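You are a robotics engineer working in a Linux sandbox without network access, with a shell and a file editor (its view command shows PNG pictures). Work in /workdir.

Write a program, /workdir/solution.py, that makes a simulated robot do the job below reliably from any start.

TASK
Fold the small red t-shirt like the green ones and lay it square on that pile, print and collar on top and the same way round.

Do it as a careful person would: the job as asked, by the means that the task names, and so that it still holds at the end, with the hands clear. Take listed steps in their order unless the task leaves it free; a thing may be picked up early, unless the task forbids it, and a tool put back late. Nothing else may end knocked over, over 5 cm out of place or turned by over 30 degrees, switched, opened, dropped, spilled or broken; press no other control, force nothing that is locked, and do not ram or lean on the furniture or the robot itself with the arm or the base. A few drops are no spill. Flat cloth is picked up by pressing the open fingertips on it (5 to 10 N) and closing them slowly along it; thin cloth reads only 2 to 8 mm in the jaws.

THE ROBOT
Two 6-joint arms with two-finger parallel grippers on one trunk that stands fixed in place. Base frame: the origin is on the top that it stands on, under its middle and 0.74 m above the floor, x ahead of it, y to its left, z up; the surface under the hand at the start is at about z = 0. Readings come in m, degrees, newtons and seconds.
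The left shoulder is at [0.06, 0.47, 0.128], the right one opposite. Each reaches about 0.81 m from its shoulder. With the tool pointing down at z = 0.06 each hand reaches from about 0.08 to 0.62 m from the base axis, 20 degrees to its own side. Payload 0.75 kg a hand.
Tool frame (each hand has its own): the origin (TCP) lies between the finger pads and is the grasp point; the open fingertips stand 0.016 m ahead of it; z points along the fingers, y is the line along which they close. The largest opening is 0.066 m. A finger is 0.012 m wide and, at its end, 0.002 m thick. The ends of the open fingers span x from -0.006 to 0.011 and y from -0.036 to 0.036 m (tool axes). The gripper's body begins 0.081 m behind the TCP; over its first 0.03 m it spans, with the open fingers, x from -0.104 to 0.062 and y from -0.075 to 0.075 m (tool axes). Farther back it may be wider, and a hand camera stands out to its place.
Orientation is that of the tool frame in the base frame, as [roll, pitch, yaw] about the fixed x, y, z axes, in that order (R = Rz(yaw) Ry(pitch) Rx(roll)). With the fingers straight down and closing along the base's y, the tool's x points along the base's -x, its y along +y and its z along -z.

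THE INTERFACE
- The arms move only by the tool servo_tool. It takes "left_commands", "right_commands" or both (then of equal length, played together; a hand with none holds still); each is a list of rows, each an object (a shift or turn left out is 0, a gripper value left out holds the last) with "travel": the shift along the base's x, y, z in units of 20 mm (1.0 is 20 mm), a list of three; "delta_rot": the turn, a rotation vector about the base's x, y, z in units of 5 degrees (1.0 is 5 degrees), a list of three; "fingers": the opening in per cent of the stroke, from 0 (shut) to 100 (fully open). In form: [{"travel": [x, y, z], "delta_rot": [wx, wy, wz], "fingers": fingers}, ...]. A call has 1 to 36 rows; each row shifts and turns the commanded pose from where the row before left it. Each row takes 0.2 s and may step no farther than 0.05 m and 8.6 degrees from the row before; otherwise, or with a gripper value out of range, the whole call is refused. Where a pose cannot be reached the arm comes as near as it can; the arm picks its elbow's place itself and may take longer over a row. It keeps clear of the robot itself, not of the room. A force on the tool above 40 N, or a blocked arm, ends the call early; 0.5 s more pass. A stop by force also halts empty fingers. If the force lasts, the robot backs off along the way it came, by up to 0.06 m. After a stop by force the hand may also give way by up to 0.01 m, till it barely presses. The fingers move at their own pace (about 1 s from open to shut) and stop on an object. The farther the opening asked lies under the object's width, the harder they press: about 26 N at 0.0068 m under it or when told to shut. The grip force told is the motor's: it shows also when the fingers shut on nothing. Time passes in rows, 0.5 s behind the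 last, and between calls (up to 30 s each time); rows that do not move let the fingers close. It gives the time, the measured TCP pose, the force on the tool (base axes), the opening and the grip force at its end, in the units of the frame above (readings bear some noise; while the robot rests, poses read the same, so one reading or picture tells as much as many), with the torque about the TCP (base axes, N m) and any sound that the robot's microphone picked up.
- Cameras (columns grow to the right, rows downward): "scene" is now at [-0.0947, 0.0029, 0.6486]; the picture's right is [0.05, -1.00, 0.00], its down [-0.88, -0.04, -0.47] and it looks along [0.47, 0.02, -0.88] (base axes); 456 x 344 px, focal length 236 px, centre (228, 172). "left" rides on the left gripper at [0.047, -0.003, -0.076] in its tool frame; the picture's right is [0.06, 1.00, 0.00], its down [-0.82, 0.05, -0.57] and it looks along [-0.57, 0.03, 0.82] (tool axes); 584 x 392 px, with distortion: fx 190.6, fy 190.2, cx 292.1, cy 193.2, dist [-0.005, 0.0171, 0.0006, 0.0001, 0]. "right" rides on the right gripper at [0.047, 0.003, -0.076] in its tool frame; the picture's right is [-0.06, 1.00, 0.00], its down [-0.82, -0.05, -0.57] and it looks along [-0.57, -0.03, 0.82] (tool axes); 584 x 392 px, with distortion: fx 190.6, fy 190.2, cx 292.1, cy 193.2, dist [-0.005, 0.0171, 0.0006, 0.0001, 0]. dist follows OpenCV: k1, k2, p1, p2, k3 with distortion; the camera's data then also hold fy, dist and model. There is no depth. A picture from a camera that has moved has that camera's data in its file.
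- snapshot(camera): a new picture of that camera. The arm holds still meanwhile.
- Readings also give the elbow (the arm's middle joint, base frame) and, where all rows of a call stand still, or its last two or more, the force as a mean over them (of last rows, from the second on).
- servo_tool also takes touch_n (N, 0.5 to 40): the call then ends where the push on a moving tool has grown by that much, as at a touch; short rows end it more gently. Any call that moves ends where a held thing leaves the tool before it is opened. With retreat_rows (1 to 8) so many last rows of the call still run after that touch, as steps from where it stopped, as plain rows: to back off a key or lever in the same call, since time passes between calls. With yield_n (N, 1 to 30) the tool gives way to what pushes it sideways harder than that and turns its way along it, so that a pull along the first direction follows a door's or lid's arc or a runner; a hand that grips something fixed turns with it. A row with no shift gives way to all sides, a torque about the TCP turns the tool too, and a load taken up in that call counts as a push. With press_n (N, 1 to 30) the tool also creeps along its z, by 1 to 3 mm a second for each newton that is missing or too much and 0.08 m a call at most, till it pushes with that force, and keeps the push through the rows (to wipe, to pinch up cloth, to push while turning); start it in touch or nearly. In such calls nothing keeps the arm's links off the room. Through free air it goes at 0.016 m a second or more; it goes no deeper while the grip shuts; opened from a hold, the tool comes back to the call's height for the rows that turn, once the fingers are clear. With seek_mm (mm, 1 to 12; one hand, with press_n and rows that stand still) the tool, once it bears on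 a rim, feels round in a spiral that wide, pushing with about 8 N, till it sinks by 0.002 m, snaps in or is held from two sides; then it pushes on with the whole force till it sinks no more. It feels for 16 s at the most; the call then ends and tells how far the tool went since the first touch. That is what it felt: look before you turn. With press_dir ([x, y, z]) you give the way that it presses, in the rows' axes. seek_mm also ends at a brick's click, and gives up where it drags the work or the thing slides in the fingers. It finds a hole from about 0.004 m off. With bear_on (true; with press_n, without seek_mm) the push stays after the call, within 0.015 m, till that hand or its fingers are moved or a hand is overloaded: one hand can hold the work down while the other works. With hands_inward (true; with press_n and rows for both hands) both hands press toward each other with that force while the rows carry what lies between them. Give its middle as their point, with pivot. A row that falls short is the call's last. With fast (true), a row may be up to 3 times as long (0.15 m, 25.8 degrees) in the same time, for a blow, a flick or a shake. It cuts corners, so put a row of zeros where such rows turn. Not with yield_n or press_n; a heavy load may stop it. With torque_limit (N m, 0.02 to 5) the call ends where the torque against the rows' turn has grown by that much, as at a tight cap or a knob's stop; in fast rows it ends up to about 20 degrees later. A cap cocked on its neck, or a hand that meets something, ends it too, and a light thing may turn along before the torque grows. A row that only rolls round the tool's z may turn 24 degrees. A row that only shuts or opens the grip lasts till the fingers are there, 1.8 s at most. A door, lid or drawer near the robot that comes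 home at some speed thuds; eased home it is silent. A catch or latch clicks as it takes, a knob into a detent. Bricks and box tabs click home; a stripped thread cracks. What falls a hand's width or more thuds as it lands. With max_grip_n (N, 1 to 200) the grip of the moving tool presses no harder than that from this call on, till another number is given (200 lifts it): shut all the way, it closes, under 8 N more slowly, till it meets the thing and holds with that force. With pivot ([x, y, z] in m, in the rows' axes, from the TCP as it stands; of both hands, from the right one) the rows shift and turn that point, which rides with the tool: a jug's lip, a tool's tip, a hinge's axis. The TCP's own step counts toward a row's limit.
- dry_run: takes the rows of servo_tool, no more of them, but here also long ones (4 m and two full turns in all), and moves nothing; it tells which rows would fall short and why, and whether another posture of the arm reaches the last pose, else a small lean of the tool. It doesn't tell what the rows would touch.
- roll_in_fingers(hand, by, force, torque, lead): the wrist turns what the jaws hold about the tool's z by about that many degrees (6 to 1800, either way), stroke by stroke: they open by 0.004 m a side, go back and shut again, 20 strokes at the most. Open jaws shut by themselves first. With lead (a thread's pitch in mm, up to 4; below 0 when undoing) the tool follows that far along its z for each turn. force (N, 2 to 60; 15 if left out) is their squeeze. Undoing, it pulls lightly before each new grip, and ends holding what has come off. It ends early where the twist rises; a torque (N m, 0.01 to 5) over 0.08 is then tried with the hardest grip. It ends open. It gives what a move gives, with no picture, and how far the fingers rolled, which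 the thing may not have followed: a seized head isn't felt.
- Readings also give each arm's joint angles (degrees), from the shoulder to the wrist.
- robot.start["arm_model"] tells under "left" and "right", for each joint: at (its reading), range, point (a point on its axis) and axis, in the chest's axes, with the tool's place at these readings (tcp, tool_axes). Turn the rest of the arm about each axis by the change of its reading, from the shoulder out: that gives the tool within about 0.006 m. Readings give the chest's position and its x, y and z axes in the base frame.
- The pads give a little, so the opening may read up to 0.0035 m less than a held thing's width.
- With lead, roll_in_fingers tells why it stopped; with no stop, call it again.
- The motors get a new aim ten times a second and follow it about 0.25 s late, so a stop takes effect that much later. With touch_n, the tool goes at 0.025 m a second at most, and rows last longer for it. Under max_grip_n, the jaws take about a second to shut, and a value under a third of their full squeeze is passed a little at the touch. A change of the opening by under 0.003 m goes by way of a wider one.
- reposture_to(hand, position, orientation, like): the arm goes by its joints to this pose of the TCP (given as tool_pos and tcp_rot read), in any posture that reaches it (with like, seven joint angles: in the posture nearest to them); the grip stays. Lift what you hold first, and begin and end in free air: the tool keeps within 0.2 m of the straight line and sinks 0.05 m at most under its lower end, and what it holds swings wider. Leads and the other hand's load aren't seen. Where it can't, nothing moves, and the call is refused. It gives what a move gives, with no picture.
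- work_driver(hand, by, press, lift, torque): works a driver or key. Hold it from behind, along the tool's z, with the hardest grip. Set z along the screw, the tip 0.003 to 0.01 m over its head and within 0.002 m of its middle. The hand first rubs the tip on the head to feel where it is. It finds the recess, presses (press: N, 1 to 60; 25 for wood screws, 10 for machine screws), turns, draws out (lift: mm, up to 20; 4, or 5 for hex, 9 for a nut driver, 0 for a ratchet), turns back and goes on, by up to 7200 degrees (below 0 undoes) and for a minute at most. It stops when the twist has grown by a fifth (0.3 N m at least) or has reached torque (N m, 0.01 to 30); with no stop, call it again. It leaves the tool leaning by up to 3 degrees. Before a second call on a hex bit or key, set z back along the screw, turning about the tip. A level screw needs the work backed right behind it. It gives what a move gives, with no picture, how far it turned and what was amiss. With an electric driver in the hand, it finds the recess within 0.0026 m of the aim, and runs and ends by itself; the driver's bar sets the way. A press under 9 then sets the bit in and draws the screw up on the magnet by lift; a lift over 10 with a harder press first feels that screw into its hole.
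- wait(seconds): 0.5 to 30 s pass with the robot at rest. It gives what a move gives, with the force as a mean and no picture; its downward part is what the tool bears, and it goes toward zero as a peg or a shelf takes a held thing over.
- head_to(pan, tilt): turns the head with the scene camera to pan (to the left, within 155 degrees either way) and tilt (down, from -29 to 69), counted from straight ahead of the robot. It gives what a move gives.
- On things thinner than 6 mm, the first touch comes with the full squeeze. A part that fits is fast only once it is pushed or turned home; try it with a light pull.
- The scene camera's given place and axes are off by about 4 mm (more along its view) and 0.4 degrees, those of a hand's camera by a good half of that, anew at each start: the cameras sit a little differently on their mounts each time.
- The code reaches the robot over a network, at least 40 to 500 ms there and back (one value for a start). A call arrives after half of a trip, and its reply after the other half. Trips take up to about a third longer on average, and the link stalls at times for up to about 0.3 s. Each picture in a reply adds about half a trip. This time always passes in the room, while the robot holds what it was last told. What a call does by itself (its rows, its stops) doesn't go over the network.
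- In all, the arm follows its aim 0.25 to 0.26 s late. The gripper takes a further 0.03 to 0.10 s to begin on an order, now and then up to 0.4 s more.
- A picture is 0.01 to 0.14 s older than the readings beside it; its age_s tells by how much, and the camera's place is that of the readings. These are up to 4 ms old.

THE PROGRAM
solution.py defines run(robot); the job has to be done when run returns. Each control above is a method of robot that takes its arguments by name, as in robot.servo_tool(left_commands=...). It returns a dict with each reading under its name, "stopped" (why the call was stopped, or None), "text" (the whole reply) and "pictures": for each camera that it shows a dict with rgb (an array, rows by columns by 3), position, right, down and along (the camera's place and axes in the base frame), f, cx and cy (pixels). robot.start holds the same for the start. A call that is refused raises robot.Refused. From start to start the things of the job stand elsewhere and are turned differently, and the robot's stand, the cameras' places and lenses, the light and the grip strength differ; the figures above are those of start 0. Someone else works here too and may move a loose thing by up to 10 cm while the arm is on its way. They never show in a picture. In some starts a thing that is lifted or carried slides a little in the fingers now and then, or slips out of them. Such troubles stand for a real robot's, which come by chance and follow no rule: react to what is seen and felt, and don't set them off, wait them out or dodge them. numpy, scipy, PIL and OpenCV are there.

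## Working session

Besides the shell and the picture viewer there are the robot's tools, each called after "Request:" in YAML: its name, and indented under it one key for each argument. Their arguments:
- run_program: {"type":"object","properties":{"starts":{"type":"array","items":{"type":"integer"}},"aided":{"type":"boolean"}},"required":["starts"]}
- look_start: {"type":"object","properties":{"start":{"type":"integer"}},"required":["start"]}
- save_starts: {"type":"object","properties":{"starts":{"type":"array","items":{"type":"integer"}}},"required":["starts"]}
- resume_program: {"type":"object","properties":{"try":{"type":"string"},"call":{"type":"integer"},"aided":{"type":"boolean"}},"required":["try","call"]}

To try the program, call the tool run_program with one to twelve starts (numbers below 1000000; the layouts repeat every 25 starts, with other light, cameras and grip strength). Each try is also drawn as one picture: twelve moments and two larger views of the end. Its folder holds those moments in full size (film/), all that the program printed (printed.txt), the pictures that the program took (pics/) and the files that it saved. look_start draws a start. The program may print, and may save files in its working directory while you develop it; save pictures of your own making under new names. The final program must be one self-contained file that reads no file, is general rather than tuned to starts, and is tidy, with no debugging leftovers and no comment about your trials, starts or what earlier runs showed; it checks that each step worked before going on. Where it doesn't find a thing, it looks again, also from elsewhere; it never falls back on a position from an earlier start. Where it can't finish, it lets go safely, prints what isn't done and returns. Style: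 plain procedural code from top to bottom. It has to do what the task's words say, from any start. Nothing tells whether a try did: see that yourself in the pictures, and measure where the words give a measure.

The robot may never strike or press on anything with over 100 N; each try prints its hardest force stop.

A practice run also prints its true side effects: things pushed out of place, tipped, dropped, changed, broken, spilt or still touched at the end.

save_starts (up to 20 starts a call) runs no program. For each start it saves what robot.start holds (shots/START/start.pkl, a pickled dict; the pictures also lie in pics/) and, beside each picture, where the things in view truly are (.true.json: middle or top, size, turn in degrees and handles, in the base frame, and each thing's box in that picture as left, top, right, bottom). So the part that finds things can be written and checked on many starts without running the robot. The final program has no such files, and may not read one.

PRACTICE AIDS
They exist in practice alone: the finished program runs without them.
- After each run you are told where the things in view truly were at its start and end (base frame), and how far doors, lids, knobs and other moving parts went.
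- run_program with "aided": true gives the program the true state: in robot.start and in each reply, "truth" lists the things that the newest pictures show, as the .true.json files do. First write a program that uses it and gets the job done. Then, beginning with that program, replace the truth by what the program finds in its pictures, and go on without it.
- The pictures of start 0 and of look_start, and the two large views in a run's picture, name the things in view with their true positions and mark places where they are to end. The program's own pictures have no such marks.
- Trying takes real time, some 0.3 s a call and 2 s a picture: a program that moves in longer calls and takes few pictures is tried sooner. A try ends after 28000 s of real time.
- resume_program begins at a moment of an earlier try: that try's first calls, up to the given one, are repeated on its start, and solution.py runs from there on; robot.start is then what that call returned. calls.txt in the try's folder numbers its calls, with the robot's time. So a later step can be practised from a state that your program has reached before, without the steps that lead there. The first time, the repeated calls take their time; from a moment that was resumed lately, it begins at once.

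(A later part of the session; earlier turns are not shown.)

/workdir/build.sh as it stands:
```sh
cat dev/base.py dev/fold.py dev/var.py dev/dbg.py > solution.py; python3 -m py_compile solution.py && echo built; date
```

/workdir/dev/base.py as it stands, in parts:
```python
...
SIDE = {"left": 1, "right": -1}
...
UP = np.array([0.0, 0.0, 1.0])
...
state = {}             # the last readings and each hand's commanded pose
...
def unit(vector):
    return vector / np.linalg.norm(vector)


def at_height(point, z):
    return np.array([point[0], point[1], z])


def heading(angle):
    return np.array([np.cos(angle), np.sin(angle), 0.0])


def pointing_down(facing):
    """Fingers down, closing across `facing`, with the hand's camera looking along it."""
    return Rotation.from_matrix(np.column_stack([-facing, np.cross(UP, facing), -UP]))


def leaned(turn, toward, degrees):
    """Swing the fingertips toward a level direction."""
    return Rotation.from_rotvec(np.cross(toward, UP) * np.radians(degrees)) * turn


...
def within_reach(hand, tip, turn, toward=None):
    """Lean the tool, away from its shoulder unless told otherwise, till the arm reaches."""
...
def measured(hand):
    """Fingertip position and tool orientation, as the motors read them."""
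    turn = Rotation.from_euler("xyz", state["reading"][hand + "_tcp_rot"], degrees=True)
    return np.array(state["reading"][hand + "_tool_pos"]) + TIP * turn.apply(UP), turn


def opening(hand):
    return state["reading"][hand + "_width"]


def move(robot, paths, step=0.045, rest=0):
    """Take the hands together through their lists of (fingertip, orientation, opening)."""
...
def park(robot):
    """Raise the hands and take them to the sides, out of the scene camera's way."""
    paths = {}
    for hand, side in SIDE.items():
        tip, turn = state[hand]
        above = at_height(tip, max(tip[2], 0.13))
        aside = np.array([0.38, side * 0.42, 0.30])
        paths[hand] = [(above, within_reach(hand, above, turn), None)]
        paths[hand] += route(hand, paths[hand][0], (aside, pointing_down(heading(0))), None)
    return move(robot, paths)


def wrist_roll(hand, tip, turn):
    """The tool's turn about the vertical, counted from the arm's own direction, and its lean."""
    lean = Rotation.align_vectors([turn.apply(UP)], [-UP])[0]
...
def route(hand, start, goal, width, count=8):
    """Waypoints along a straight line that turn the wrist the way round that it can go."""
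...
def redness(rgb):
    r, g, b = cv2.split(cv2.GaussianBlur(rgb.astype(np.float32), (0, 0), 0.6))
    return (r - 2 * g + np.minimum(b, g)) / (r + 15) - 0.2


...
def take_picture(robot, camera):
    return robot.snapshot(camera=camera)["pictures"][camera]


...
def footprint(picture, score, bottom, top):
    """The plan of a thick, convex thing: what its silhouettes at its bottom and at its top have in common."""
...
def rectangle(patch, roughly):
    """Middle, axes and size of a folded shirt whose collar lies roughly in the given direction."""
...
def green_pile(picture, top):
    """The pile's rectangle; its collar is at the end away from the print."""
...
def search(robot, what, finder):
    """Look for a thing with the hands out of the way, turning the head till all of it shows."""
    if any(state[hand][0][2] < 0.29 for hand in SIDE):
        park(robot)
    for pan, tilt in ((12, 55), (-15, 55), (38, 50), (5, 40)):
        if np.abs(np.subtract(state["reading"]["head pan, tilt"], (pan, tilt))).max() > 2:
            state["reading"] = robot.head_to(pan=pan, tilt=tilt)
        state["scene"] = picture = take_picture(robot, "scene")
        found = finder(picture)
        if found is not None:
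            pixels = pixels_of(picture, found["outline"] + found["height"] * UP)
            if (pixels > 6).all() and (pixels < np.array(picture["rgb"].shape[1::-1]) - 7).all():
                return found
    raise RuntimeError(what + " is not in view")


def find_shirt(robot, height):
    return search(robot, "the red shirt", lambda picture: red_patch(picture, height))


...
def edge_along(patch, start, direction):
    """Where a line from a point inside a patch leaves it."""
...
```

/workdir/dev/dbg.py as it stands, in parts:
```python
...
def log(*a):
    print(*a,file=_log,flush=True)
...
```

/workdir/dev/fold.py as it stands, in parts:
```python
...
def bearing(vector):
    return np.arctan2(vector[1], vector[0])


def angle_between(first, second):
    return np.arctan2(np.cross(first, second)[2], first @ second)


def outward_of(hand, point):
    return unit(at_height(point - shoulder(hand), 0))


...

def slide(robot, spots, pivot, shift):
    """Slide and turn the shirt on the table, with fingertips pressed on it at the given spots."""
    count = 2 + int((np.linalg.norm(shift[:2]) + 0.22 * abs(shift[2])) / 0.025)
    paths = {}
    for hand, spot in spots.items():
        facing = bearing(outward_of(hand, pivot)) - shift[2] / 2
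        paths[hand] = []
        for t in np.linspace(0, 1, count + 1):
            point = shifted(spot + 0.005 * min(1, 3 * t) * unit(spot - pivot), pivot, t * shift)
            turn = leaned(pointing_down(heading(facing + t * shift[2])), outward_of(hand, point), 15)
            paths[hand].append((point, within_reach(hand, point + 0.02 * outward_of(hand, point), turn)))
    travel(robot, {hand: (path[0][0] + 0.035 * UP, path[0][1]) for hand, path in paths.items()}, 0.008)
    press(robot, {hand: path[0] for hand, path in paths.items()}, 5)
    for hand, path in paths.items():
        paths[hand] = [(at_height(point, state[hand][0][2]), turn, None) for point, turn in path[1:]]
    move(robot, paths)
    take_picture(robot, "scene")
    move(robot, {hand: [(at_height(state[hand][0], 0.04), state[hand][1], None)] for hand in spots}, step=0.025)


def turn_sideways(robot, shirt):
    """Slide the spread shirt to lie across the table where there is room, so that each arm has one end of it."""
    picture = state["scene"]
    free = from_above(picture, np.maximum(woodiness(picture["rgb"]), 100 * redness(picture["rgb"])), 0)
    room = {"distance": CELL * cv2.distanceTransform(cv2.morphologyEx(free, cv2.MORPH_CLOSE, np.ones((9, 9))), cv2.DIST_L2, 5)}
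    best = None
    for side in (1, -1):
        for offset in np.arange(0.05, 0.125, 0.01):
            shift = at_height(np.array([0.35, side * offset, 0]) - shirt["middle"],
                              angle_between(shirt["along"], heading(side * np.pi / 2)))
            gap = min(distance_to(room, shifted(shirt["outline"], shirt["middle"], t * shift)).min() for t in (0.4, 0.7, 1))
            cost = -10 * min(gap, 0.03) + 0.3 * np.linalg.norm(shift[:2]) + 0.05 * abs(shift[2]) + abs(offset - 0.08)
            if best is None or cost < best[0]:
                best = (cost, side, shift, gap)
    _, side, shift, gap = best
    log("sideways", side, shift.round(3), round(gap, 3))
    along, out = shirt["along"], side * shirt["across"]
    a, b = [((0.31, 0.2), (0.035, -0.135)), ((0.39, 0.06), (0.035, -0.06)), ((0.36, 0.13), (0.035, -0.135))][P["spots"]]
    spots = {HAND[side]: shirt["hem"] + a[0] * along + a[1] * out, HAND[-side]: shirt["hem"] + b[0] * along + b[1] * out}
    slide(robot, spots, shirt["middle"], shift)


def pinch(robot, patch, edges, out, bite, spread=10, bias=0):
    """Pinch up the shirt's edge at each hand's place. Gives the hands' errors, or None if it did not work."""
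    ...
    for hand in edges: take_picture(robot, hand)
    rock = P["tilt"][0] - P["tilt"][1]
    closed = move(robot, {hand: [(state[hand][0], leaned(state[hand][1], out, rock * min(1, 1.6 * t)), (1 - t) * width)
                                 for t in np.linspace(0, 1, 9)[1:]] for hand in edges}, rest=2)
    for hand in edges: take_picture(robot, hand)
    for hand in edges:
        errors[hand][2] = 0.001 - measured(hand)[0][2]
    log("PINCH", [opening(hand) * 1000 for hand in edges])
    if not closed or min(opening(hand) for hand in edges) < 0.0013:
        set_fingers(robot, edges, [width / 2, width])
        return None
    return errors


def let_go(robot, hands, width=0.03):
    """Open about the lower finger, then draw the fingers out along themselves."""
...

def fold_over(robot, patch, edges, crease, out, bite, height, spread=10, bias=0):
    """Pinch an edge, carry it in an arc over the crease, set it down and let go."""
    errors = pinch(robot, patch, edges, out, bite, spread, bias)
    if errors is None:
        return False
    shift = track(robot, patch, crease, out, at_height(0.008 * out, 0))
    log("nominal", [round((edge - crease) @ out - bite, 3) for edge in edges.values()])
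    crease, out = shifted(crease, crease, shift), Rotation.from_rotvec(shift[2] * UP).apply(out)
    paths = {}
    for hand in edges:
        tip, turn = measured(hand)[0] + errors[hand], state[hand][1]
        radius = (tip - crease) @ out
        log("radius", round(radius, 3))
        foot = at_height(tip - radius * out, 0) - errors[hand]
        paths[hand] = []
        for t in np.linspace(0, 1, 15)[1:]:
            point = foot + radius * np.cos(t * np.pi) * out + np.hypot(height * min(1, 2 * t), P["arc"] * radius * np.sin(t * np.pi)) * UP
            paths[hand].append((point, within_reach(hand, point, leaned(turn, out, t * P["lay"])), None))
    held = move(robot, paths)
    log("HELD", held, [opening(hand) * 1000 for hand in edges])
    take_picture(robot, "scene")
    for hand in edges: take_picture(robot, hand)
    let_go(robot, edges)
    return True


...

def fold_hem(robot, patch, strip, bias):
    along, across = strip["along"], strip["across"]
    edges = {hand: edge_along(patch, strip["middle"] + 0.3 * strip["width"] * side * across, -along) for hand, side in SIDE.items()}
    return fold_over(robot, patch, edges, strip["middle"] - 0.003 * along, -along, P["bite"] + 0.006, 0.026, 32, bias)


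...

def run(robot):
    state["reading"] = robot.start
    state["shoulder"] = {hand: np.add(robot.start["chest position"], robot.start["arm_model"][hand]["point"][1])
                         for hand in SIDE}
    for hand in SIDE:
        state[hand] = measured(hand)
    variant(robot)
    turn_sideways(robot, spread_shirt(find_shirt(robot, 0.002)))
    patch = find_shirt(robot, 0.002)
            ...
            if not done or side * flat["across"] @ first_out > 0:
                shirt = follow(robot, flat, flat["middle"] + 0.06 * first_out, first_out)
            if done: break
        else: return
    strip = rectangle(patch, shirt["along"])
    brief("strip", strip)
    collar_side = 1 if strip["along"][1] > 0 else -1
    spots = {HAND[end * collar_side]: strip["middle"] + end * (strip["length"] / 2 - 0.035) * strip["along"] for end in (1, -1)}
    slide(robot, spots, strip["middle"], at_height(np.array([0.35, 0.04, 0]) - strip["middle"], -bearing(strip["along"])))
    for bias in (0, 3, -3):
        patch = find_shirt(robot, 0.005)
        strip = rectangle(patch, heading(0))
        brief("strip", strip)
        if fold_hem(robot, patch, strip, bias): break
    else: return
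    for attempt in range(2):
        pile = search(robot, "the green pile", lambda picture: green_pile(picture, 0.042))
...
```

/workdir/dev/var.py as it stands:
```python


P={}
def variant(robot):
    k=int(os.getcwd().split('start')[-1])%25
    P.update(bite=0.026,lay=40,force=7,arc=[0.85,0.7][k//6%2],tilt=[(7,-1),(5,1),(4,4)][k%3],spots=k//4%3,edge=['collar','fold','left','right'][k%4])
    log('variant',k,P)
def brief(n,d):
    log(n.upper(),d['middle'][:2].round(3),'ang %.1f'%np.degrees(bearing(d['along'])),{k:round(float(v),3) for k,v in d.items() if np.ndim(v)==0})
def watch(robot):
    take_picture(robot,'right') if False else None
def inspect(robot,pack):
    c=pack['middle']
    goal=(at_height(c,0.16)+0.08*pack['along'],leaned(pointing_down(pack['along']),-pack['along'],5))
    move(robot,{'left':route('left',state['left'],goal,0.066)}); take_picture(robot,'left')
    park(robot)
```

View /workdir/pics/m.png

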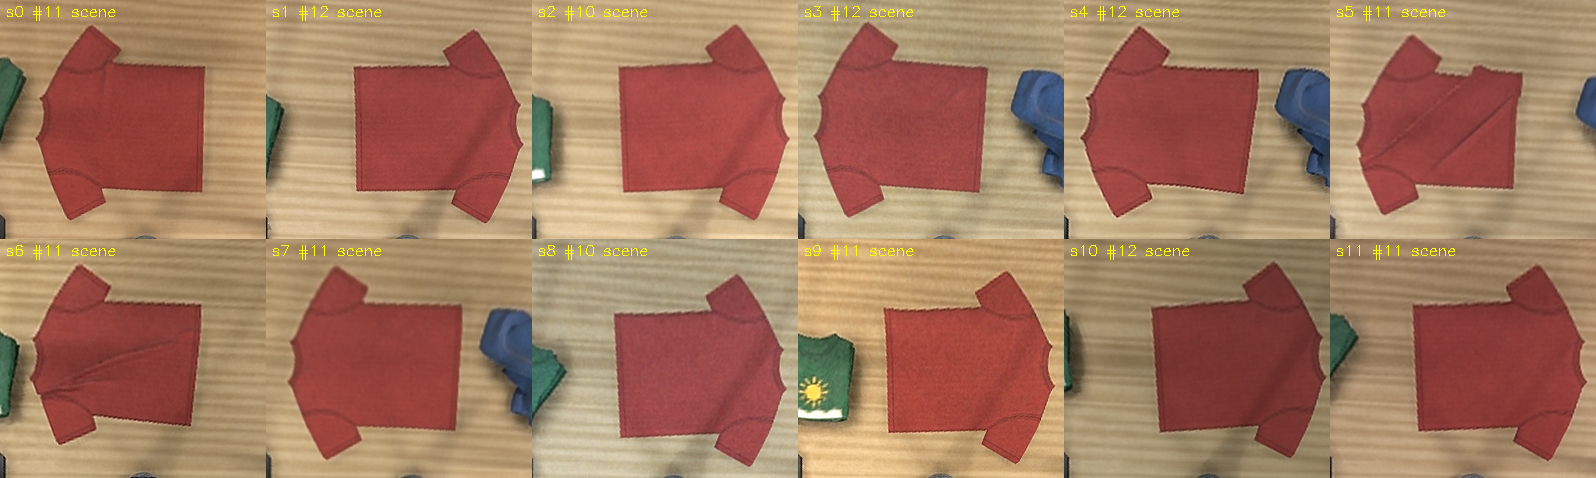

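```bash
cd /workdir && cp dev/fold.py dev/fold_v2.py && python3 - <<'E'
import re
s=open('dev/fold.py').read()
s=s.replace("def slide(robot, spots, pivot, shift):","def slide(robot, spots, pivot, shift, width=0.008):")
s=s.replace("for hand, path in paths.items()}, 0.008)","for hand, path in paths.items()}, width)")
s=s.replace("""            turn = leaned(pointing_down(heading(facing + t * shift[2])), outward_of(hand, point), 15)
""","""            turn = leaned(pointing_down(heading(facing + t * shift[2])), outward_of(hand, point), 15 * (len(spots) - 1))
""")
s=s.replace("spot + 0.005 * min(1, 3 * t) * unit(spot - pivot)","spot + 0.025 * min(1, 3 * t) * (spot - pivot)")
s=s.replace("np.array([0.35, side * offset, 0])","np.array([0.325, side * offset, 0])").replace("heading(side * np.pi / 2)))","heading(side * 1.67)))")
s=s.replace("np.arange(0.05, 0.125, 0.01)","np.arange(0.03, 0.125, 0.01)").replace("abs(offset - 0.08)","abs(offset - 0.06)")
s=s.replace("""[((0.31, 0.2), (0.035, -0.135)), ((0.39, 0.06), (0.035, -0.06)), ((0.36, 0.13), (0.035, -0.135))][P["spots"]]""","(0.36, 0.13), (0.035, -0.135)")
s=s.replace("if not closed or min(","if max(opening(hand) for hand in edges) > 0.012 or min(")
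i=s.index("def fold_hem"); j=s.index("def run(robot)")
s=s[:i]+'''def fold_end(robot, patch, strip, bias):
    along, across = strip["along"], strip["across"]
    wide = 0.069 if P["mode"] == "A" else 0.064
    edges = {hand: edge_along(patch, strip["middle"] + wide * side * across, -along) for hand, side in SIDE.items()}
    crease = strip["middle"] + (0.009 if P["mode"] == "A" else -0.009) * along
    return fold_over(robot, patch, edges, crease, -along, P["bite"], 0.026, 35, bias, P["endarc"])


def transfer(robot, pack, pile):
    ahead = pile["across"]
    out = pack["across"] * (1 if P["mode"] == "A" else -1)
    bite = P["packbite"]
    edge = edge_along(pack, pack["middle"], out)
    errors = pinch(robot, pack, {"left": edge}, out, bite, 0, 2)
    if errors is None:
        return False
    hang = pack["width"] - bite
    tip, turn = measured("left")[0], state["left"][1]
    final = pointing_down(pile["along"])
    entry = pile["middle"] - pack["width"] / 2 * ahead
    path = []
    if P["mode"] == "A":
        for t in np.linspace(0, 1, 9)[1:]:
            point = tip + t * (entry - tip) + min(1, 1.6 * t) * (pile["top"] + P["lift"]) * UP
            path.append((point, leaned(final, -ahead, P["lean"][0] * t), None))
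        move(robot, {"left": path})
        take_picture(robot, "scene"); take_picture(robot, "left")
        path = []
        for t in np.linspace(0, 1, 13)[1:]:
            point = entry + hang * np.sin(t * np.pi / 2) * ahead + (pile["top"] + 0.015 + (P["lift"] - 0.015) * np.cos(t * np.pi / 2)) * UP
            path.append((point, leaned(final, -ahead, P["lean"][0] + t * (P["lean"][1] - P["lean"][0])), None))
    else:
        top = entry - 0.03 * ahead
        for t in np.linspace(0, 1, 13)[1:]:
            point = tip + (1 - np.cos(t * np.pi / 2)) * (top - tip) + 0.8 * hang * np.sin(t * np.pi / 2) * UP
            path.append((point, leaned(final, -ahead, 20 * t), None))
        move(robot, {"left": path})
        take_picture(robot, "scene"); take_picture(robot, "left")
        path = []
        for t in np.linspace(0, 1, 13)[1:]:
            point = top + (hang + 0.03) * np.sin(t * np.pi / 2) * ahead + (pile["top"] + 0.015 + (0.8 * hang - 0.057) * np.cos(t * np.pi / 2)) * UP
            path.append((point, leaned(final, -ahead, 20 + 30 * t), None))
    move(robot, {"left": path[:6]})
    take_picture(robot, "scene"); take_picture(robot, "left")
    move(robot, {"left": path[6:]})
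    take_picture(robot, "scene"); take_picture(robot, "left")
    let_go(robot, ["left"], 0.035)
    return True


def find_pack(robot, roughly, base=0):
    pack = search(robot, "the red shirt", lambda picture: footprint(picture, redness(picture["rgb"]), base + 0.004, base + 0.016))
    return dict(pack, **rectangle(pack, roughly))


'''+s[j:]
s=s.replace("bite, height, spread=10, bias=0):","bite, height, spread=10, bias=0, arc=0.7):").replace('P["arc"]','arc')
i=s.index("    slide(robot, spots, strip[")
s=s[:i]+'''    goal = heading(np.pi if P["mode"] == "A" else 0)
    slide(robot, spots, strip["middle"], at_height(np.array([0.35, 0.04, 0]) - strip["middle"], angle_between(strip["along"], goal)))
    for bias in (0, 3, -3):
        patch = find_shirt(robot, 0.005)
        strip = rectangle(patch, heading(0))
        brief("strip", strip)
        if fold_end(robot, patch, strip, bias): break
    else: return
    pile = search(robot, "the green pile", lambda picture: green_pile(picture, 0.042))
    pack = find_pack(robot, strip["along"])
    brief("pack", pack); brief("pile", pile)
    inspect(robot, pack)
    slide(robot, {"left": pack["middle"]}, pack["middle"],
          at_height(pile["middle"] - 0.28 * pile["across"] - pack["middle"], angle_between(pack["along"], pile["along"])), 0.066)
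    for attempt in range(2):
        pack = find_pack(robot, pile["along"])
        brief("pack", pack)
        if transfer(robot, pack, pile): break
    pack = find_pack(robot, pile["along"], 0.042)
    brief("end", pack)
    inspect(robot, pack)
'''
open('dev/fold.py','w').write(s)
b=open('dev/base.py').read()
b=b.replace("""(aside, pointing_down(heading(0))), None)
    return move(robot, paths)
""","""(aside, pointing_down(heading(0))), None)
    move(robot, paths)
    for hand in SIDE:
        if np.abs(measured(hand)[0] - state[hand][0]).max() > 0.009:
            state[hand] = measured(hand)
""")
b=b.replace("state[hand][0][2] < 0.29","state[hand][0][2] < 0.27")
open('dev/base.py','w').write(b)
open('dev/var.py','w').write('''

P={}
def variant(robot):
    k=int(os.getcwd().split('start')[-1])%25
    P.update(bite=0.026,lay=40,force=7,tilt=[(5,1),(4,4)][k%2],mode='D' if k%4==3 else 'A',endarc=[0.8,0.6,0.42,0.7][k%4],
       packbite=0.035,lift=[0.05,0.05,0.07][k//4%3],lean=[(0,35),(45,50),(15,45)][k//4%3])
    log('variant',k,P)
def brief(n,d):
    log(n.upper(),d['middle'][:2].round(3),'ang %.1f'%np.degrees(bearing(d['along'])),{k:round(float(v),3) for k,v in d.items() if np.ndim(v)==0})
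def inspect(robot,pack):
    c=pack['middle']; f=outward_of('left',c)
    goal=(at_height(c,pack['height']+0.12)-0.09*f,leaned(pointing_down(f),-f,15))
    goal=(goal[0],within_reach('left',*goal))
    move(robot,{'left':route('left',state['left'],goal,0.066)}); take_picture(robot,'left')
    park(robot)
''')
E
sh build.sh
```

```text
built
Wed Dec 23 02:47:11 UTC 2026
```

Request:
run_program:
  starts: [0,1,2,3,4,5,6,7,8,9,10,11]
  aided: true

```text
start 0: the program ran to its end; ended at 171 s after 113 calls; force stops 0; side effects: none; picture: runs/007_start0/film.png
truly, at the start (base frame, m): small red t-shirt middle [0.392, -0.041, 0.002], its own corners (two of the hem, then the upper outer ends) [[0.232, -0.277, 0.002], [0.117, 0.035, 0.002], [0.412, 0.236, 0.003], [0.587, -0.238, 0.003]], the middle of its top edge [0.582, 0.029, 0.002], 100% lying open; folded green t-shirt middle [0.414, 0.424, 0.031], turned -108.0 degrees; folded green t-shirt middle [0.423, 0.425, 0.01], turned -110.0 degrees; blue work shorts middle [0.325, -0.528, 0.027], its own corners (two of the hem, then the upper outer ends) [[0.363, -0.485, 0.002], [0.236, -0.49, 0.001], [0.296, -0.487, 0.013], [0.325, -0.439, 0.001]], the middle of its top edge [0.184, -0.504, 0.034], 24% lying open
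truly, at the end (base frame, m): small red t-shirt middle [0.385, 0.388, 0.042], its own corners (two of the hem, then the upper outer ends) [[0.553, 0.339, 0.014], [0.511, 0.271, 0.018], [0.299, 0.454, 0.057], [0.32, 0.379, 0.061]], the middle of its top edge [0.233, 0.396, 0.002], 42% lying open; folded green t-shirt middle [0.414, 0.426, 0.031], turned -108.0 degrees; blue work shorts middle [0.325, -0.528, 0.027], its own corners (two of the hem, then the upper outer ends) [[0.363, -0.485, 0.002], [0.236, -0.49, 0.001], [0.296, -0.487, 0.013], [0.325, -0.439, 0.001]], the middle of its top edge [0.184, -0.504, 0.034], 24% lying open; brown sample box right back ear middle [0.351, 0.679, 0.002], turned to 0.0 degrees (shut 90.0, open 0.0); brown sample box right lid wing middle [0.448, 0.69, 0.002], turned to 0.0 degrees (shut 90.0, open 0.0); brown sample box right side middle [0.253, 0.679, 0.002], turned to 0.0 degrees (shut 90.0, open 0.0)
truly, parts that move: brown sample box right back ear turns from 90 (shut) to 0 (open) degrees: 0 at the start, 0 to 0 on the way, 0 at the end; brown sample box right lid wing turns from 90 (shut) to 0 (open) degrees: 0 at the start, 0 to 0 on the way, 0 at the end; brown sample box right side turns from 90 (shut) to 0 (open) degrees: 0 at the start, 0 to 0 on the way, 0 at the end; brown sample box right front ear turns from 90 (shut) to 0 (open) degrees: -0 at the start, -0 to -0 on the way, -0 at the end; brown sample box lid turns from 90 (shut) to 0 (open) degrees: 0 at the start, 0 to 0 on the way, 0 at the end; brown sample box back wall turns from 90 (shut) to 0 (open) degrees: -0 at the start, -0 to -0 on the way, -0 at the end; brown sample box lid flap turns from 90 (shut) to 0 (open) degrees: 0 at the start, 0 to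 0 on the way, 0 at the end; brown sample box front wall turns from 90 (shut) to 0 (open) degrees: -0 at the start, -0 to -0 on the way, -0 at the end

start 1: the program ran to its end; ended at 246 s after 127 calls; force stops 0; side effects: none; picture: runs/007_start1/film.png
truly, at the start (base frame, m): small red t-shirt middle [0.382, -0.046, 0.002], its own corners (two of the hem, then the upper outer ends) [[0.13, -0.18, 0.002], [0.175, 0.15, 0.002], [0.529, 0.189, 0.003], [0.462, -0.311, 0.003]], the middle of its top edge [0.583, -0.073, 0.002], 100% lying open; folded green t-shirt middle [0.314, 0.426, 0.031], turned -99.0 degrees; folded green t-shirt middle [0.324, 0.423, 0.01], turned -102.0 degrees; blue work shorts middle [0.325, -0.528, 0.027], its own corners (two of the hem, then the upper outer ends) [[0.363, -0.485, 0.002], [0.236, -0.49, 0.001], [0.296, -0.487, 0.013], [0.325, -0.439, 0.001]], the middle of its top edge [0.184, -0.504, 0.034], 24% lying open
truly, at the end (base frame, m): small red t-shirt middle [0.293, 0.403, 0.045], its own corners (two of the hem, then the upper outer ends) [[0.468, 0.383, 0.011], [0.43, 0.312, 0.019], [0.212, 0.437, 0.057], [0.225, 0.364, 0.061]], the middle of its top edge [0.15, 0.381, 0.002], 41% lying open; folded green t-shirt middle [0.314, 0.426, 0.031], turned -99.0 degrees; blue work shorts middle [0.325, -0.528, 0.027], its own corners (two of the hem, then the upper outer ends) [[0.363, -0.485, 0.002], [0.236, -0.49, 0.001], [0.296, -0.487, 0.013], [0.325, -0.439, 0.001]], the middle of its top edge [0.184, -0.504, 0.034], 24% lying open; brown sample box right back ear middle [0.351, 0.679, 0.002], turned to 0.0 degrees (shut 90.0, open 0.0); brown sample box right lid wing middle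 [0.448, 0.69, 0.002], turned to 0.0 degrees (shut 90.0, open 0.0); brown sample box right side middle [0.253, 0.679, 0.002], turned to 0.0 degrees (shut 90.0, open 0.0)
truly, parts that move: brown sample box right back ear turns from 90 (shut) to 0 (open) degrees: 0 at the start, 0 to 0 on the way, 0 at the end; brown sample box right lid wing turns from 90 (shut) to 0 (open) degrees: 0 at the start, 0 to 0 on the way, 0 at the end; brown sample box right side turns from 90 (shut) to 0 (open) degrees: 0 at the start, 0 to 0 on the way, 0 at the end; brown sample box right front ear turns from 90 (shut) to 0 (open) degrees: -0 at the start, -0 to -0 on the way, -0 at the end; brown sample box back wall turns from 90 (shut) to 0 (open) degrees: -0 at the start, -0 to -0 on the way, -0 at the end; brown sample box lid turns from 90 (shut) to 0 (open) degrees: 0 at the start, 0 to 0 on the way, 0 at the end; brown sample box front wall turns from 90 (shut) to 0 (open) degrees: -0 at the start, -0 to -0 on the way, -0 at the end; brown sample box inner wall turns from 90 (shut) to 0 (open) degrees: -0 at the start, -0 to -0 on the way, -0 at the end

start 2: the program ran to its end; ended at 142 s after 102 calls; force stops 0; side effects: child shirt is still touched; picture: runs/007_start2/film.png
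truly, at the start (base frame, m): small red t-shirt middle [0.38, -0.025, 0.002], its own corners (two of the hem, then the upper outer ends) [[0.152, -0.197, 0.002], [0.145, 0.136, 0.002], [0.489, 0.23, 0.003], [0.5, -0.275, 0.003]], the middle of its top edge [0.583, -0.02, 0.002], 100% lying open; folded green t-shirt middle [0.303, 0.406, 0.031], turned -87.0 degrees; folded green t-shirt middle [0.314, 0.412, 0.01], turned -89.0 degrees; blue work shorts middle [0.325, -0.528, 0.027], its own corners (two of the hem, then the upper outer ends) [[0.363, -0.485, 0.002], [0.236, -0.49, 0.001], [0.295, -0.488, 0.013], [0.325, -0.439, 0.001]], the middle of its top edge [0.184, -0.504, 0.034], 24% lying open
truly, at the end (base frame, m): small red t-shirt middle [0.327, 0.038, 0.006], its own corners (two of the hem, then the upper outer ends) [[0.547, 0.097, 0.011], [0.549, 0.01, 0.015], [0.215, 0.069, 0.012], [0.226, -0.009, 0.022]], the middle of its top edge [0.137, 0.025, 0.002], 54% lying open; folded green t-shirt middle [0.303, 0.406, 0.031], turned -87.0 degrees; folded green t-shirt middle [0.314, 0.412, 0.01], turned -89.0 degrees
truly, parts that move: brown sample box right back ear turns from 90 (shut) to 0 (open) degrees: 0 at the start, 0 to 0 on the way, 0 at the end; brown sample box right lid wing turns from 90 (shut) to 0 (open) degrees: 0 at the start, 0 to 0 on the way, 0 at the end; brown sample box right side turns from 90 (shut) to 0 (open) degrees: 0 at the start, 0 to 0 on the way, 0 at the end

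start 3: the program ran to its end; ended at 203 s after 113 calls; force stops 0; side effects: none; picture: runs/007_start3/film.png
truly, at the start (base frame, m): small red t-shirt middle [0.416, 0.153, 0.002], its own corners (two of the hem, then the upper outer ends) [[0.175, 0.001, 0.002], [0.195, 0.333, 0.002], [0.546, 0.397, 0.003], [0.515, -0.106, 0.003]], the middle of its top edge [0.619, 0.14, 0.002], 100% lying open; folded green t-shirt middle [0.29, 0.603, 0.031], turned -78.0 degrees; folded green t-shirt middle [0.3, 0.616, 0.01], turned -80.0 degrees; blue work shorts middle [0.325, -0.328, 0.027], its own corners (two of the hem, then the upper outer ends) [[0.363, -0.285, 0.002], [0.236, -0.29, 0.001], [0.295, -0.288, 0.013], [0.325, -0.239, 0.001]], the middle of its top edge [0.184, -0.304, 0.034], 24% lying open
truly, at the end (base frame, m): small red t-shirt middle [0.275, 0.59, 0.055], its own corners (two of the hem, then the upper outer ends) [[0.354, 0.612, 0.043], [0.39, 0.534, 0.035], [0.289, 0.641, 0.058], [0.292, 0.559, 0.051]], the middle of its top edge [0.372, 0.596, 0.047], 25% lying open; blue work shorts middle [0.325, -0.328, 0.027], its own corners (two of the hem, then the upper outer ends) [[0.363, -0.285, 0.002], [0.236, -0.29, 0.001], [0.295, -0.288, 0.013], [0.325, -0.239, 0.001]], the middle of its top edge [0.184, -0.304, 0.034], 24% lying open; folded green t-shirt middle [0.288, 0.626, 0.031], turned -84.0 degrees; folded green t-shirt middle [0.3, 0.618, 0.01], turned -81.0 degrees
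truly, parts that move: brown sample box right back ear turns from 90 (shut) to 0 (open) degrees: 0 at the start, 0 to 0 on the way, 0 at the end; brown sample box right side turns from 90 (shut) to 0 (open) degrees: 0 at the start, 0 to 0 on the way, 0 at the end; brown sample box right lid wing turns from 90 (shut) to 0 (open) degrees: 0 at the start, 0 to 0 on the way, 0 at the end; brown sample box back wall turns from 90 (shut) to 0 (open) degrees: -0 at the start, -0 to -0 on the way, -0 at the end; brown sample box lid turns from 90 (shut) to 0 (open) degrees: 0 at the start, 0 to 0 on the way, 0 at the end; brown sample box lid flap turns from 90 (shut) to 0 (open) degrees: 0 at the start, 0 to 0 on the way, 0 at the end

start 4: the program ran to its end; ended at 75 s after 46 calls; force stops 0; side effects: none; picture: runs/007_start4/film.png
truly, at the start (base frame, m): small red t-shirt middle [0.422, 0.155, 0.002], its own corners (two of the hem, then the upper outer ends) [[0.214, -0.041, 0.002], [0.171, 0.29, 0.002], [0.503, 0.42, 0.003], [0.568, -0.08, 0.003]], the middle of its top edge [0.623, 0.181, 0.002], 100% lying open; blue work shorts middle [0.325, -0.328, 0.027], its own corners (two of the hem, then the upper outer ends) [[0.363, -0.285, 0.002], [0.236, -0.29, 0.001], [0.295, -0.288, 0.013], [0.325, -0.239, 0.001]], the middle of its top edge [0.184, -0.304, 0.034], 24% lying open; folded green t-shirt middle [0.261, 0.639, 0.031], turned -102.0 degrees; folded green t-shirt middle [0.27, 0.637, 0.01], turned -104.0 degrees
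truly, at the end (base frame, m): small red t-shirt middle [0.307, 0.101, 0.004], its own corners (two of the hem, then the upper outer ends) [[0.374, -0.13, 0.013], [0.178, -0.126, 0.002], [0.089, 0.219, 0.002], [0.282, 0.199, 0.021]], the middle of its top edge [0.342, 0.302, 0.002], 77% lying open; blue work shorts middle [0.325, -0.328, 0.027], its own corners (two of the hem, then the upper outer ends) [[0.363, -0.285, 0.002], [0.236, -0.29, 0.001], [0.295, -0.288, 0.013], [0.325, -0.239, 0.001]], the middle of its top edge [0.184, -0.304, 0.034], 24% lying open; folded green t-shirt middle [0.261, 0.639, 0.031], turned -102.0 degrees; folded green t-shirt middle [0.27, 0.637, 0.01], turned -104.0 degrees
, turn) for hand, (tip, turn) in goals.items()}, width)
    ~~~~~~^^^^^^^^^^^^^^^^^^^^^^^^^^^^^^^^^^^^^^^^^^^^^^^^^^^^^^^^^^^^^^^^^^^^^^^^^^^^^^^^^^^^^^^
  File "solution.py", line 394, in travel
    raise RuntimeError("the way to the shirt is blocked")
RuntimeError: the way to the shirt is blocked

start 5: the program ran to its end; ended at 161 s after 101 calls; force stops 0; side effects: none; picture: runs/007_start5/film.png
truly, at the start (base frame, m): small red t-shirt middle [0.412, 0.048, 0.002], its own corners (two of the hem, then the upper outer ends) [[0.149, -0.062, 0.002], [0.224, 0.262, 0.002], [0.58, 0.268, 0.003], [0.467, -0.224, 0.003]], the middle of its top edge [0.61, 0.002, 0.002], 100% lying open; folded green t-shirt middle [0.295, 0.535, 0.031], turned -79.0 degrees; folded green t-shirt middle [0.306, 0.547, 0.01], turned -82.0 degrees; blue work shorts middle [0.325, -0.428, 0.027], its own corners (two of the hem, then the upper outer ends) [[0.363, -0.385, 0.002], [0.236, -0.39, 0.001], [0.296, -0.387, 0.013], [0.325, -0.339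, 0.001]], the middle of its top edge [0.184, -0.404, 0.034], 24% lying open
truly, at the end (base frame, m): small red t-shirt middle [0.328, 0.247, 0.012], its own corners (two of the hem, then the upper outer ends) [[0.412, 0.303, 0.009], [0.449, 0.202, 0.013], [0.287, 0.259, 0.012], [0.337, 0.221, 0.009]], the middle of its top edge [0.441, 0.254, 0.009], 30% lying open; blue work shorts middle [0.325, -0.428, 0.027], its own corners (two of the hem, then the upper outer ends) [[0.363, -0.385, 0.002], [0.236, -0.39, 0.001], [0.296, -0.387, 0.013], [0.325, -0.339, 0.001]], the middle of its top edge [0.184, -0.404, 0.034], 24% lying open; folded green t-shirt middle [0.295, 0.535, 0.031], turned -79.0 degrees; folded green t-shirt middle [0.306, 0.547, 0.01], turned -82.0 degrees
truly, parts that move: brown sample box right back ear turns from 90 (shut) to 0 (open) degrees: 0 at the start, 0 to 0 on the way, 0 at the end

start 6: the program ran to its end; ended at 212 s after 129 calls; force stops 0; side effects: none; picture: runs/007_start6/film.png
truly, at the start (base frame, m): small red t-shirt middle [0.414, -0.04, 0.002], its own corners (two of the hem, then the upper outer ends) [[0.219, -0.248, 0.002], [0.155, 0.079, 0.002], [0.478, 0.23, 0.003], [0.575, -0.265, 0.003]], the middle of its top edge [0.613, -0.001, 0.002], 100% lying open; folded green t-shirt middle [0.316, 0.422, 0.031], turned -94.0 degrees; folded green t-shirt middle [0.326, 0.421, 0.01], turned -97.0 degrees
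truly, at the end (base frame, m): small red t-shirt middle [0.282, 0.143, 0.012], its own corners (two of the hem, then the upper outer ends) [[0.389, 0.178, 0.01], [0.381, 0.092, 0.009], [0.272, 0.183, 0.005], [0.291, 0.105, 0.014]], the middle of its top edge [0.386, 0.131, 0.007], 28% lying open; folded green t-shirt middle [0.316, 0.422, 0.031], turned -94.0 degrees; folded green t-shirt middle [0.326, 0.421, 0.01], turned -97.0 degrees; blue work shorts middle [0.325, -0.528, 0.027], its own corners (two of the hem, then the upper outer ends) [[0.363, -0.485, 0.002], [0.236, -0.49, 0.001], [0.296, -0.487, 0.013], [0.325, -0.439, 0.001]], the middle of its top edge [0.184, -0.504, 0.034], 24% lying open; brown sample box right back ear middle [0.351, 0.679, 0.002], turned to 0.0 degrees (shut 90.0, open 0.0); brown sample box right lid wing middle [0.448, 0.69, 0.002], turned to 0.0 degrees (shut 90.0, open 0.0); brown sample box right side middle [0.253, 0.679, 0.002], turned to 0.0 degrees (shut 90.0, open 0.0)
truly, parts that move: brown sample box right back ear turns from 90 (shut) to 0 (open) degrees: 0 at the start, 0 to 0 on the way, 0 at the end; brown sample box right lid wing turns from 90 (shut) to 0 (open) degrees: 0 at the start, 0 to 0 on the way, 0 at the end; brown sample box right side turns from 90 (shut) to 0 (open) degrees: 0 at the start, 0 to 0 on the way, 0 at the end

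start 7: the program ran to its end; ended at 27 s after 12 calls; force stops 0; side effects: none; picture: runs/007_start7/film.png
truly, at the start (base frame, m): small red t-shirt middle [0.439, 0.158, 0.002], its own corners (two of the hem, then the upper outer ends) [[0.227, -0.033, 0.002], [0.191, 0.298, 0.002], [0.526, 0.421, 0.003], [0.58, -0.081, 0.003]], the middle of its top edge [0.641, 0.18, 0.002], 100% lying open; blue work shorts middle [0.325, -0.328, 0.027], its own corners (two of the hem, then the upper outer ends) [[0.363, -0.285, 0.002], [0.236, -0.29, 0.001], [0.296, -0.287, 0.013], [0.325, -0.239, 0.001]], the middle of its top edge [0.184, -0.304, 0.034], 24% lying open; folded green t-shirt middle [0.294, 0.633, 0.031], turned -87.0 degrees
truly, at the end (base frame, m): small red t-shirt middle [0.363, 0.107, 0.002], its own corners (two of the hem, then the upper outer ends) [[0.498, -0.132, 0.002], [0.17, -0.098, 0.002], [0.131, 0.261, 0.003], [0.625, 0.167, 0.002]], the middle of its top edge [0.395, 0.303, 0.002], 100% lying open; blue work shorts middle [0.325, -0.328, 0.027], its own corners (two of the hem, then the upper outer ends) [[0.363, -0.285, 0.002], [0.236, -0.29, 0.001], [0.296, -0.287, 0.013], [0.325, -0.239, 0.001]], the middle of its top edge [0.184, -0.304, 0.034], 24% lying open; folded green t-shirt middle [0.294, 0.633, 0.031], turned -87.0 degrees; folded green t-shirt middle [0.306, 0.639, 0.01], turned -89.0 degrees
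thin_reach(hand, tip + 0.01 * outward_of(hand, tip), turn, facing))
                        ~~~~~~~~~~~~^^^^^^^^^^^^^^^^^^^^^^^^^^^^^^^^^^^^^^^^^^^^^^^^^^^^^^^^
  File "solution.py", line 59, in within_reach
    raise RuntimeError("the shirt is out of reach")
RuntimeError: the shirt is out of reach

start 8: the program ran to its end; ended at 210 s after 115 calls; force stops 0; side effects: none; picture: runs/007_start8/film.png
truly, at the start (base frame, m): small red t-shirt middle [0.417, 0.003, 0.002], its own corners (two of the hem, then the upper outer ends) [[0.239, -0.221, 0.002], [0.149, 0.1, 0.002], [0.459, 0.277, 0.003], [0.596, -0.209, 0.003]], the middle of its top edge [0.612, 0.058, 0.002], 100% lying open; folded green t-shirt middle [0.298, 0.4, 0.031], turned -120.0 degrees; folded green t-shirt middle [0.307, 0.403, 0.01], turned -122.0 degrees; blue work shorts middle [0.325, -0.528, 0.027], its own corners (two of the hem, then the upper outer ends) [[0.363, -0.485, 0.002], [0.236, -0.49, 0.001], [0.295, -0.488, 0.013], [0.325, -0.439, 0.001]], the middle of its top edge [0.184, -0.504, 0.034], 24% lying open
truly, at the end (base frame, m): small red t-shirt middle [0.277, 0.394, 0.043], its own corners (two of the hem, then the upper outer ends) [[0.361, 0.308, 0.054], [0.335, 0.219, 0.014], [0.169, 0.24, 0.004], [0.218, 0.416, 0.063]], the middle of its top edge [0.155, 0.46, 0.007], 47% lying open; blue work shorts middle [0.325, -0.528, 0.027], its own corners (two of the hem, then the upper outer ends) [[0.363, -0.485, 0.002], [0.236, -0.49, 0.001], [0.295, -0.488, 0.013], [0.325, -0.439, 0.001]], the middle of its top edge [0.184, -0.504, 0.034], 24% lying open; brown sample box right back ear middle [0.352, 0.679, 0.002], turned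 to 0.0 degrees (shut 90.0, open 0.0); brown sample box right lid wing middle [0.449, 0.689, 0.002], turned to 0.0 degrees (shut 90.0, open 0.0); brown sample box right side middle [0.253, 0.679, 0.002], turned to 0.0 degrees (shut 90.0, open 0.0)
truly, parts that move: brown sample box right back ear turns from 90 (shut) to 0 (open) degrees: 0 at the start, 0 to 0 on the way, 0 at the end; brown sample box right lid wing turns from 90 (shut) to 0 (open) degrees: 0 at the start, 0 to 0 on the way, 0 at the end; brown sample box right side turns from 90 (shut) to 0 (open) degrees: 0 at the start, 0 to 0 on the way, 0 at the end; brown sample box right front ear turns from 90 (shut) to 0 (open) degrees: -0 at the start, -0 to -0 on the way, -0 at the end; brown sample box back wall turns from 90 (shut) to 0 (open) degrees: -0 at the start, -0 to -0 on the way, -0 at the end; brown sample box lid turns from 90 (shut) to 0 (open) degrees: 0 at the start, 0 to 0 on the way, 0 at the end; brown sample box front wall turns from 90 (shut) to 0 (open) degrees: -0 at the start, -0 to -0 on the way, -0 at the end; brown sample box wall top turns from 90 (shut) to 0 (open) degrees: -0 at the start, -0 to -0 on the way, -0 at the end

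start 9: the program ran to its end; ended at 21 s after 10 calls; force stops 1, the hardest at 40 N; side effects: none; picture: runs/007_start9/film.png
truly, at the start (base frame, m): small red t-shirt middle [0.341, -0.077, 0.002], its own corners (two of the hem, then the upper outer ends) [[0.103, -0.235, 0.002], [0.116, 0.098, 0.002], [0.464, 0.17, 0.002], [0.446, -0.334, 0.003]], the middle of its top edge [0.544, -0.085, 0.002], 100% lying open; folded green t-shirt middle [0.304, 0.317, 0.031], turned -92.0 degrees; folded green t-shirt middle [0.314, 0.319, 0.01], turned -94.0 degrees
truly, at the end (base frame, m): small red t-shirt middle [0.308, -0.103, 0.002], its own corners (two of the hem, then the upper outer ends) [[0.032, -0.067, 0.002], [0.252, 0.172, 0.009], [0.562, -0.007, 0.002], [0.22, -0.361, 0.001]], the middle of its top edge [0.448, -0.24, 0.002], 100% lying open; folded green t-shirt middle [0.304, 0.317, 0.031], turned -92.0 degrees; folded green t-shirt middle [0.314, 0.319, 0.01], turned -94.0 degrees; blue work shorts middle [0.325, -0.578, 0.027], its own corners (two of the hem, then the upper outer ends) [[0.363, -0.535, 0.002], [0.236, -0.54, 0.001], [0.295, -0.538, 0.013], [0.325, -0.489, 0.001]], the middle of its top edge [0.184, -0.554, 0.034], 24% lying open; brown sample box right back ear middle [0.352, 0.629, 0.002], turned to 0.0 degrees (shut 90.0, open 0.0); brown sample box right lid wing middle [0.449, 0.639, 0.002], turned to 0.0 degrees (shut 90.0, open 0.0); brown sample box right side middle [0.253, 0.629, 0.002], turned to 0.0 degrees (shut 90.0, open 0.0); brown sample box right front ear middle [0.153, 0.629, 0.002], turned to -0.0 degrees (shut 90.0, open 0.0)
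truly, parts that move: brown sample box right lid wing turns from 90 (shut) to 0 (open) degrees: 0 at the start, 0 to 0 on the way, 0 at the end; brown sample box right back ear turns from 90 (shut) to 0 (open) degrees: 0 at the start, 0 to 0 on the way, 0 at the end; brown sample box right side turns from 90 (shut) to 0 (open) degrees: 0 at the start, 0 to 0 on the way, 0 at the end; brown sample box right front ear turns from 90 (shut) to 0 (open) degrees: -0 at the start, -0 to -0 on the way, -0 at the end
thin_reach(hand, tip + 0.01 * outward_of(hand, tip), turn, facing))
                        ~~~~~~~~~~~~^^^^^^^^^^^^^^^^^^^^^^^^^^^^^^^^^^^^^^^^^^^^^^^^^^^^^^^^
  File "solution.py", line 59, in within_reach
    raise RuntimeError("the shirt is out of reach")
RuntimeError: the shirt is out of reach

start 10: the program ran to its end; ended at 179 s after 92 calls; force stops 0; side effects: none; picture: runs/007_start10/film.png
truly, at the start (base frame, m): small red t-shirt middle [0.341, -0.033, 0.002], its own corners (two of the hem, then the upper outer ends) [[0.148, -0.243, 0.002], [0.08, 0.083, 0.002], [0.402, 0.238, 0.003], [0.505, -0.256, 0.003]], the middle of its top edge [0.539, 0.009, 0.002], 100% lying open; folded green t-shirt middle [0.371, 0.443, 0.031], turned -82.0 degrees; folded green t-shirt middle [0.383, 0.453, 0.01], turned -85.0 degrees; blue work shorts middle [0.325, -0.528, 0.027], its own corners (two of the hem, then the upper outer ends) [[0.363, -0.485, 0.002], [0.236, -0.49, 0.001], [0.295, -0.488, 0.013], [0.325, -0.439, 0.001]], the middle of its top edge [0.184, -0.504, 0.034], 24% lying open
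truly, at the end (base frame, m): small red t-shirt middle [0.335, 0.024, 0.007], its own corners (two of the hem, then the upper outer ends) [[0.543, 0.082, 0.012], [0.552, 0.004, 0.019], [0.226, 0.054, 0.011], [0.24, -0.032, 0.021]], the middle of its top edge [0.139, 0.002, 0.002], 55% lying open; folded green t-shirt middle [0.371, 0.443, 0.031], turned -82.0 degrees; folded green t-shirt middle [0.383, 0.453, 0.01], turned -85.0 degrees
truly, parts that move: brown sample box right back ear turns from 90 (shut) to 0 (open) degrees: 0 at the start, 0 to 0 on the way, 0 at the end; brown sample box right lid wing turns from 90 (shut) to 0 (open) degrees: 0 at the start, 0 to 0 on the way, 0 at the end; brown sample box right side turns from 90 (shut) to 0 (open) degrees: 0 at the start, 0 to 0 on the way, 0 at the end
, turn) for hand, (tip, turn) in goals.items()}, width)
    ~~~~~~^^^^^^^^^^^^^^^^^^^^^^^^^^^^^^^^^^^^^^^^^^^^^^^^^^^^^^^^^^^^^^^^^^^^^^^^^^^^^^^^^^^^^^^
  File "solution.py", line 394, in travel
    raise RuntimeError("the way to the shirt is blocked")
RuntimeError: the way to the shirt is blocked

start 11: the program ran to its end; ended at 183 s after 110 calls; force stops 0; side effects: none; picture: runs/007_start11/film.png
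truly, at the start (base frame, m): small red t-shirt middle [0.437, -0.019, 0.002], its own corners (two of the hem, then the upper outer ends) [[0.181, -0.145, 0.002], [0.236, 0.183, 0.002], [0.592, 0.211, 0.003], [0.509, -0.287, 0.003]], the middle of its top edge [0.637, -0.052, 0.002], 100% lying open; folded green t-shirt middle [0.376, 0.416, 0.031], turned -118.0 degrees; folded green t-shirt middle [0.385, 0.42, 0.01], turned -121.0 degrees; blue work shorts middle [0.325, -0.528, 0.027], its own corners (two of the hem, then the upper outer ends) [[0.363, -0.485, 0.002], [0.236, -0.49, 0.001], [0.295, -0.488, 0.013], [0.325, -0.439, 0.001]], the middle of its top edge [0.184, -0.504, 0.034], 24% lying open
truly, at the end (base frame, m): small red t-shirt middle [0.365, 0.419, 0.053], its own corners (two of the hem, then the upper outer ends) [[0.455, 0.389, 0.044], [0.403, 0.293, 0.029], [0.399, 0.415, 0.058], [0.355, 0.358, 0.057]], the middle of its top edge [0.445, 0.354, 0.044], 28% lying open; folded green t-shirt middle [0.392, 0.44, 0.031], turned -123.0 degrees; folded green t-shirt middle [0.388, 0.424, 0.01], turned -122.0 degrees; blue work shorts middle [0.325, -0.528, 0.027], its own corners (two of the hem, then the upper outer ends) [[0.363, -0.485, 0.002], [0.236, -0.49, 0.001], [0.295, -0.488, 0.013], [0.325, -0.439, 0.001]], the middle of its top edge [0.184, -0.504, 0.034], 24% lying open; brown sample box right back ear middle [0.352, 0.679, 0.002], turned to 0.0 degrees (shut 90.0, open 0.0); brown sample box right lid wing middle [0.449, 0.689, 0.002], turned to 0.0 degrees (shut 90.0, open 0.0); brown sample box right side middle [0.253, 0.679, 0.002], turned to 0.0 degrees (shut 90.0, open 0.0)
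truly, parts that move: brown sample box right back ear turns from 90 (shut) to 0 (open) degrees: 0 at the start, 0 to 0 on the way, 0 at the end; brown sample box right lid wing turns from 90 (shut) to 0 (open) degrees: 0 at the start, 0 to 0 on the way, 0 at the end; brown sample box right side turns from 90 (shut) to 0 (open) degrees: 0 at the start, 0 to 0 on the way, 0 at the end; brown sample box right front ear turns from 90 (shut) to 0 (open) degrees: -0 at the start, -0 to -0 on the way, -0 at the end; brown sample box back wall turns from 90 (shut) to 0 (open) degrees: -0 at the start, -0 to -0 on the way, -0 at the end; brown sample box lid turns from 90 (shut) to 0 (open) degrees: 0 at the start, 0 to 0 on the way, 0 at the end; brown sample box lid flap turns from 90 (shut) to 0 (open) degrees: 0 at the start, 0 to 0 on the way, 0 at the end; brown sample box front wall turns from 90 (shut) to 0 (open) degrees: -0 at the start, -0 to -0 on the way, -0 at the end
```

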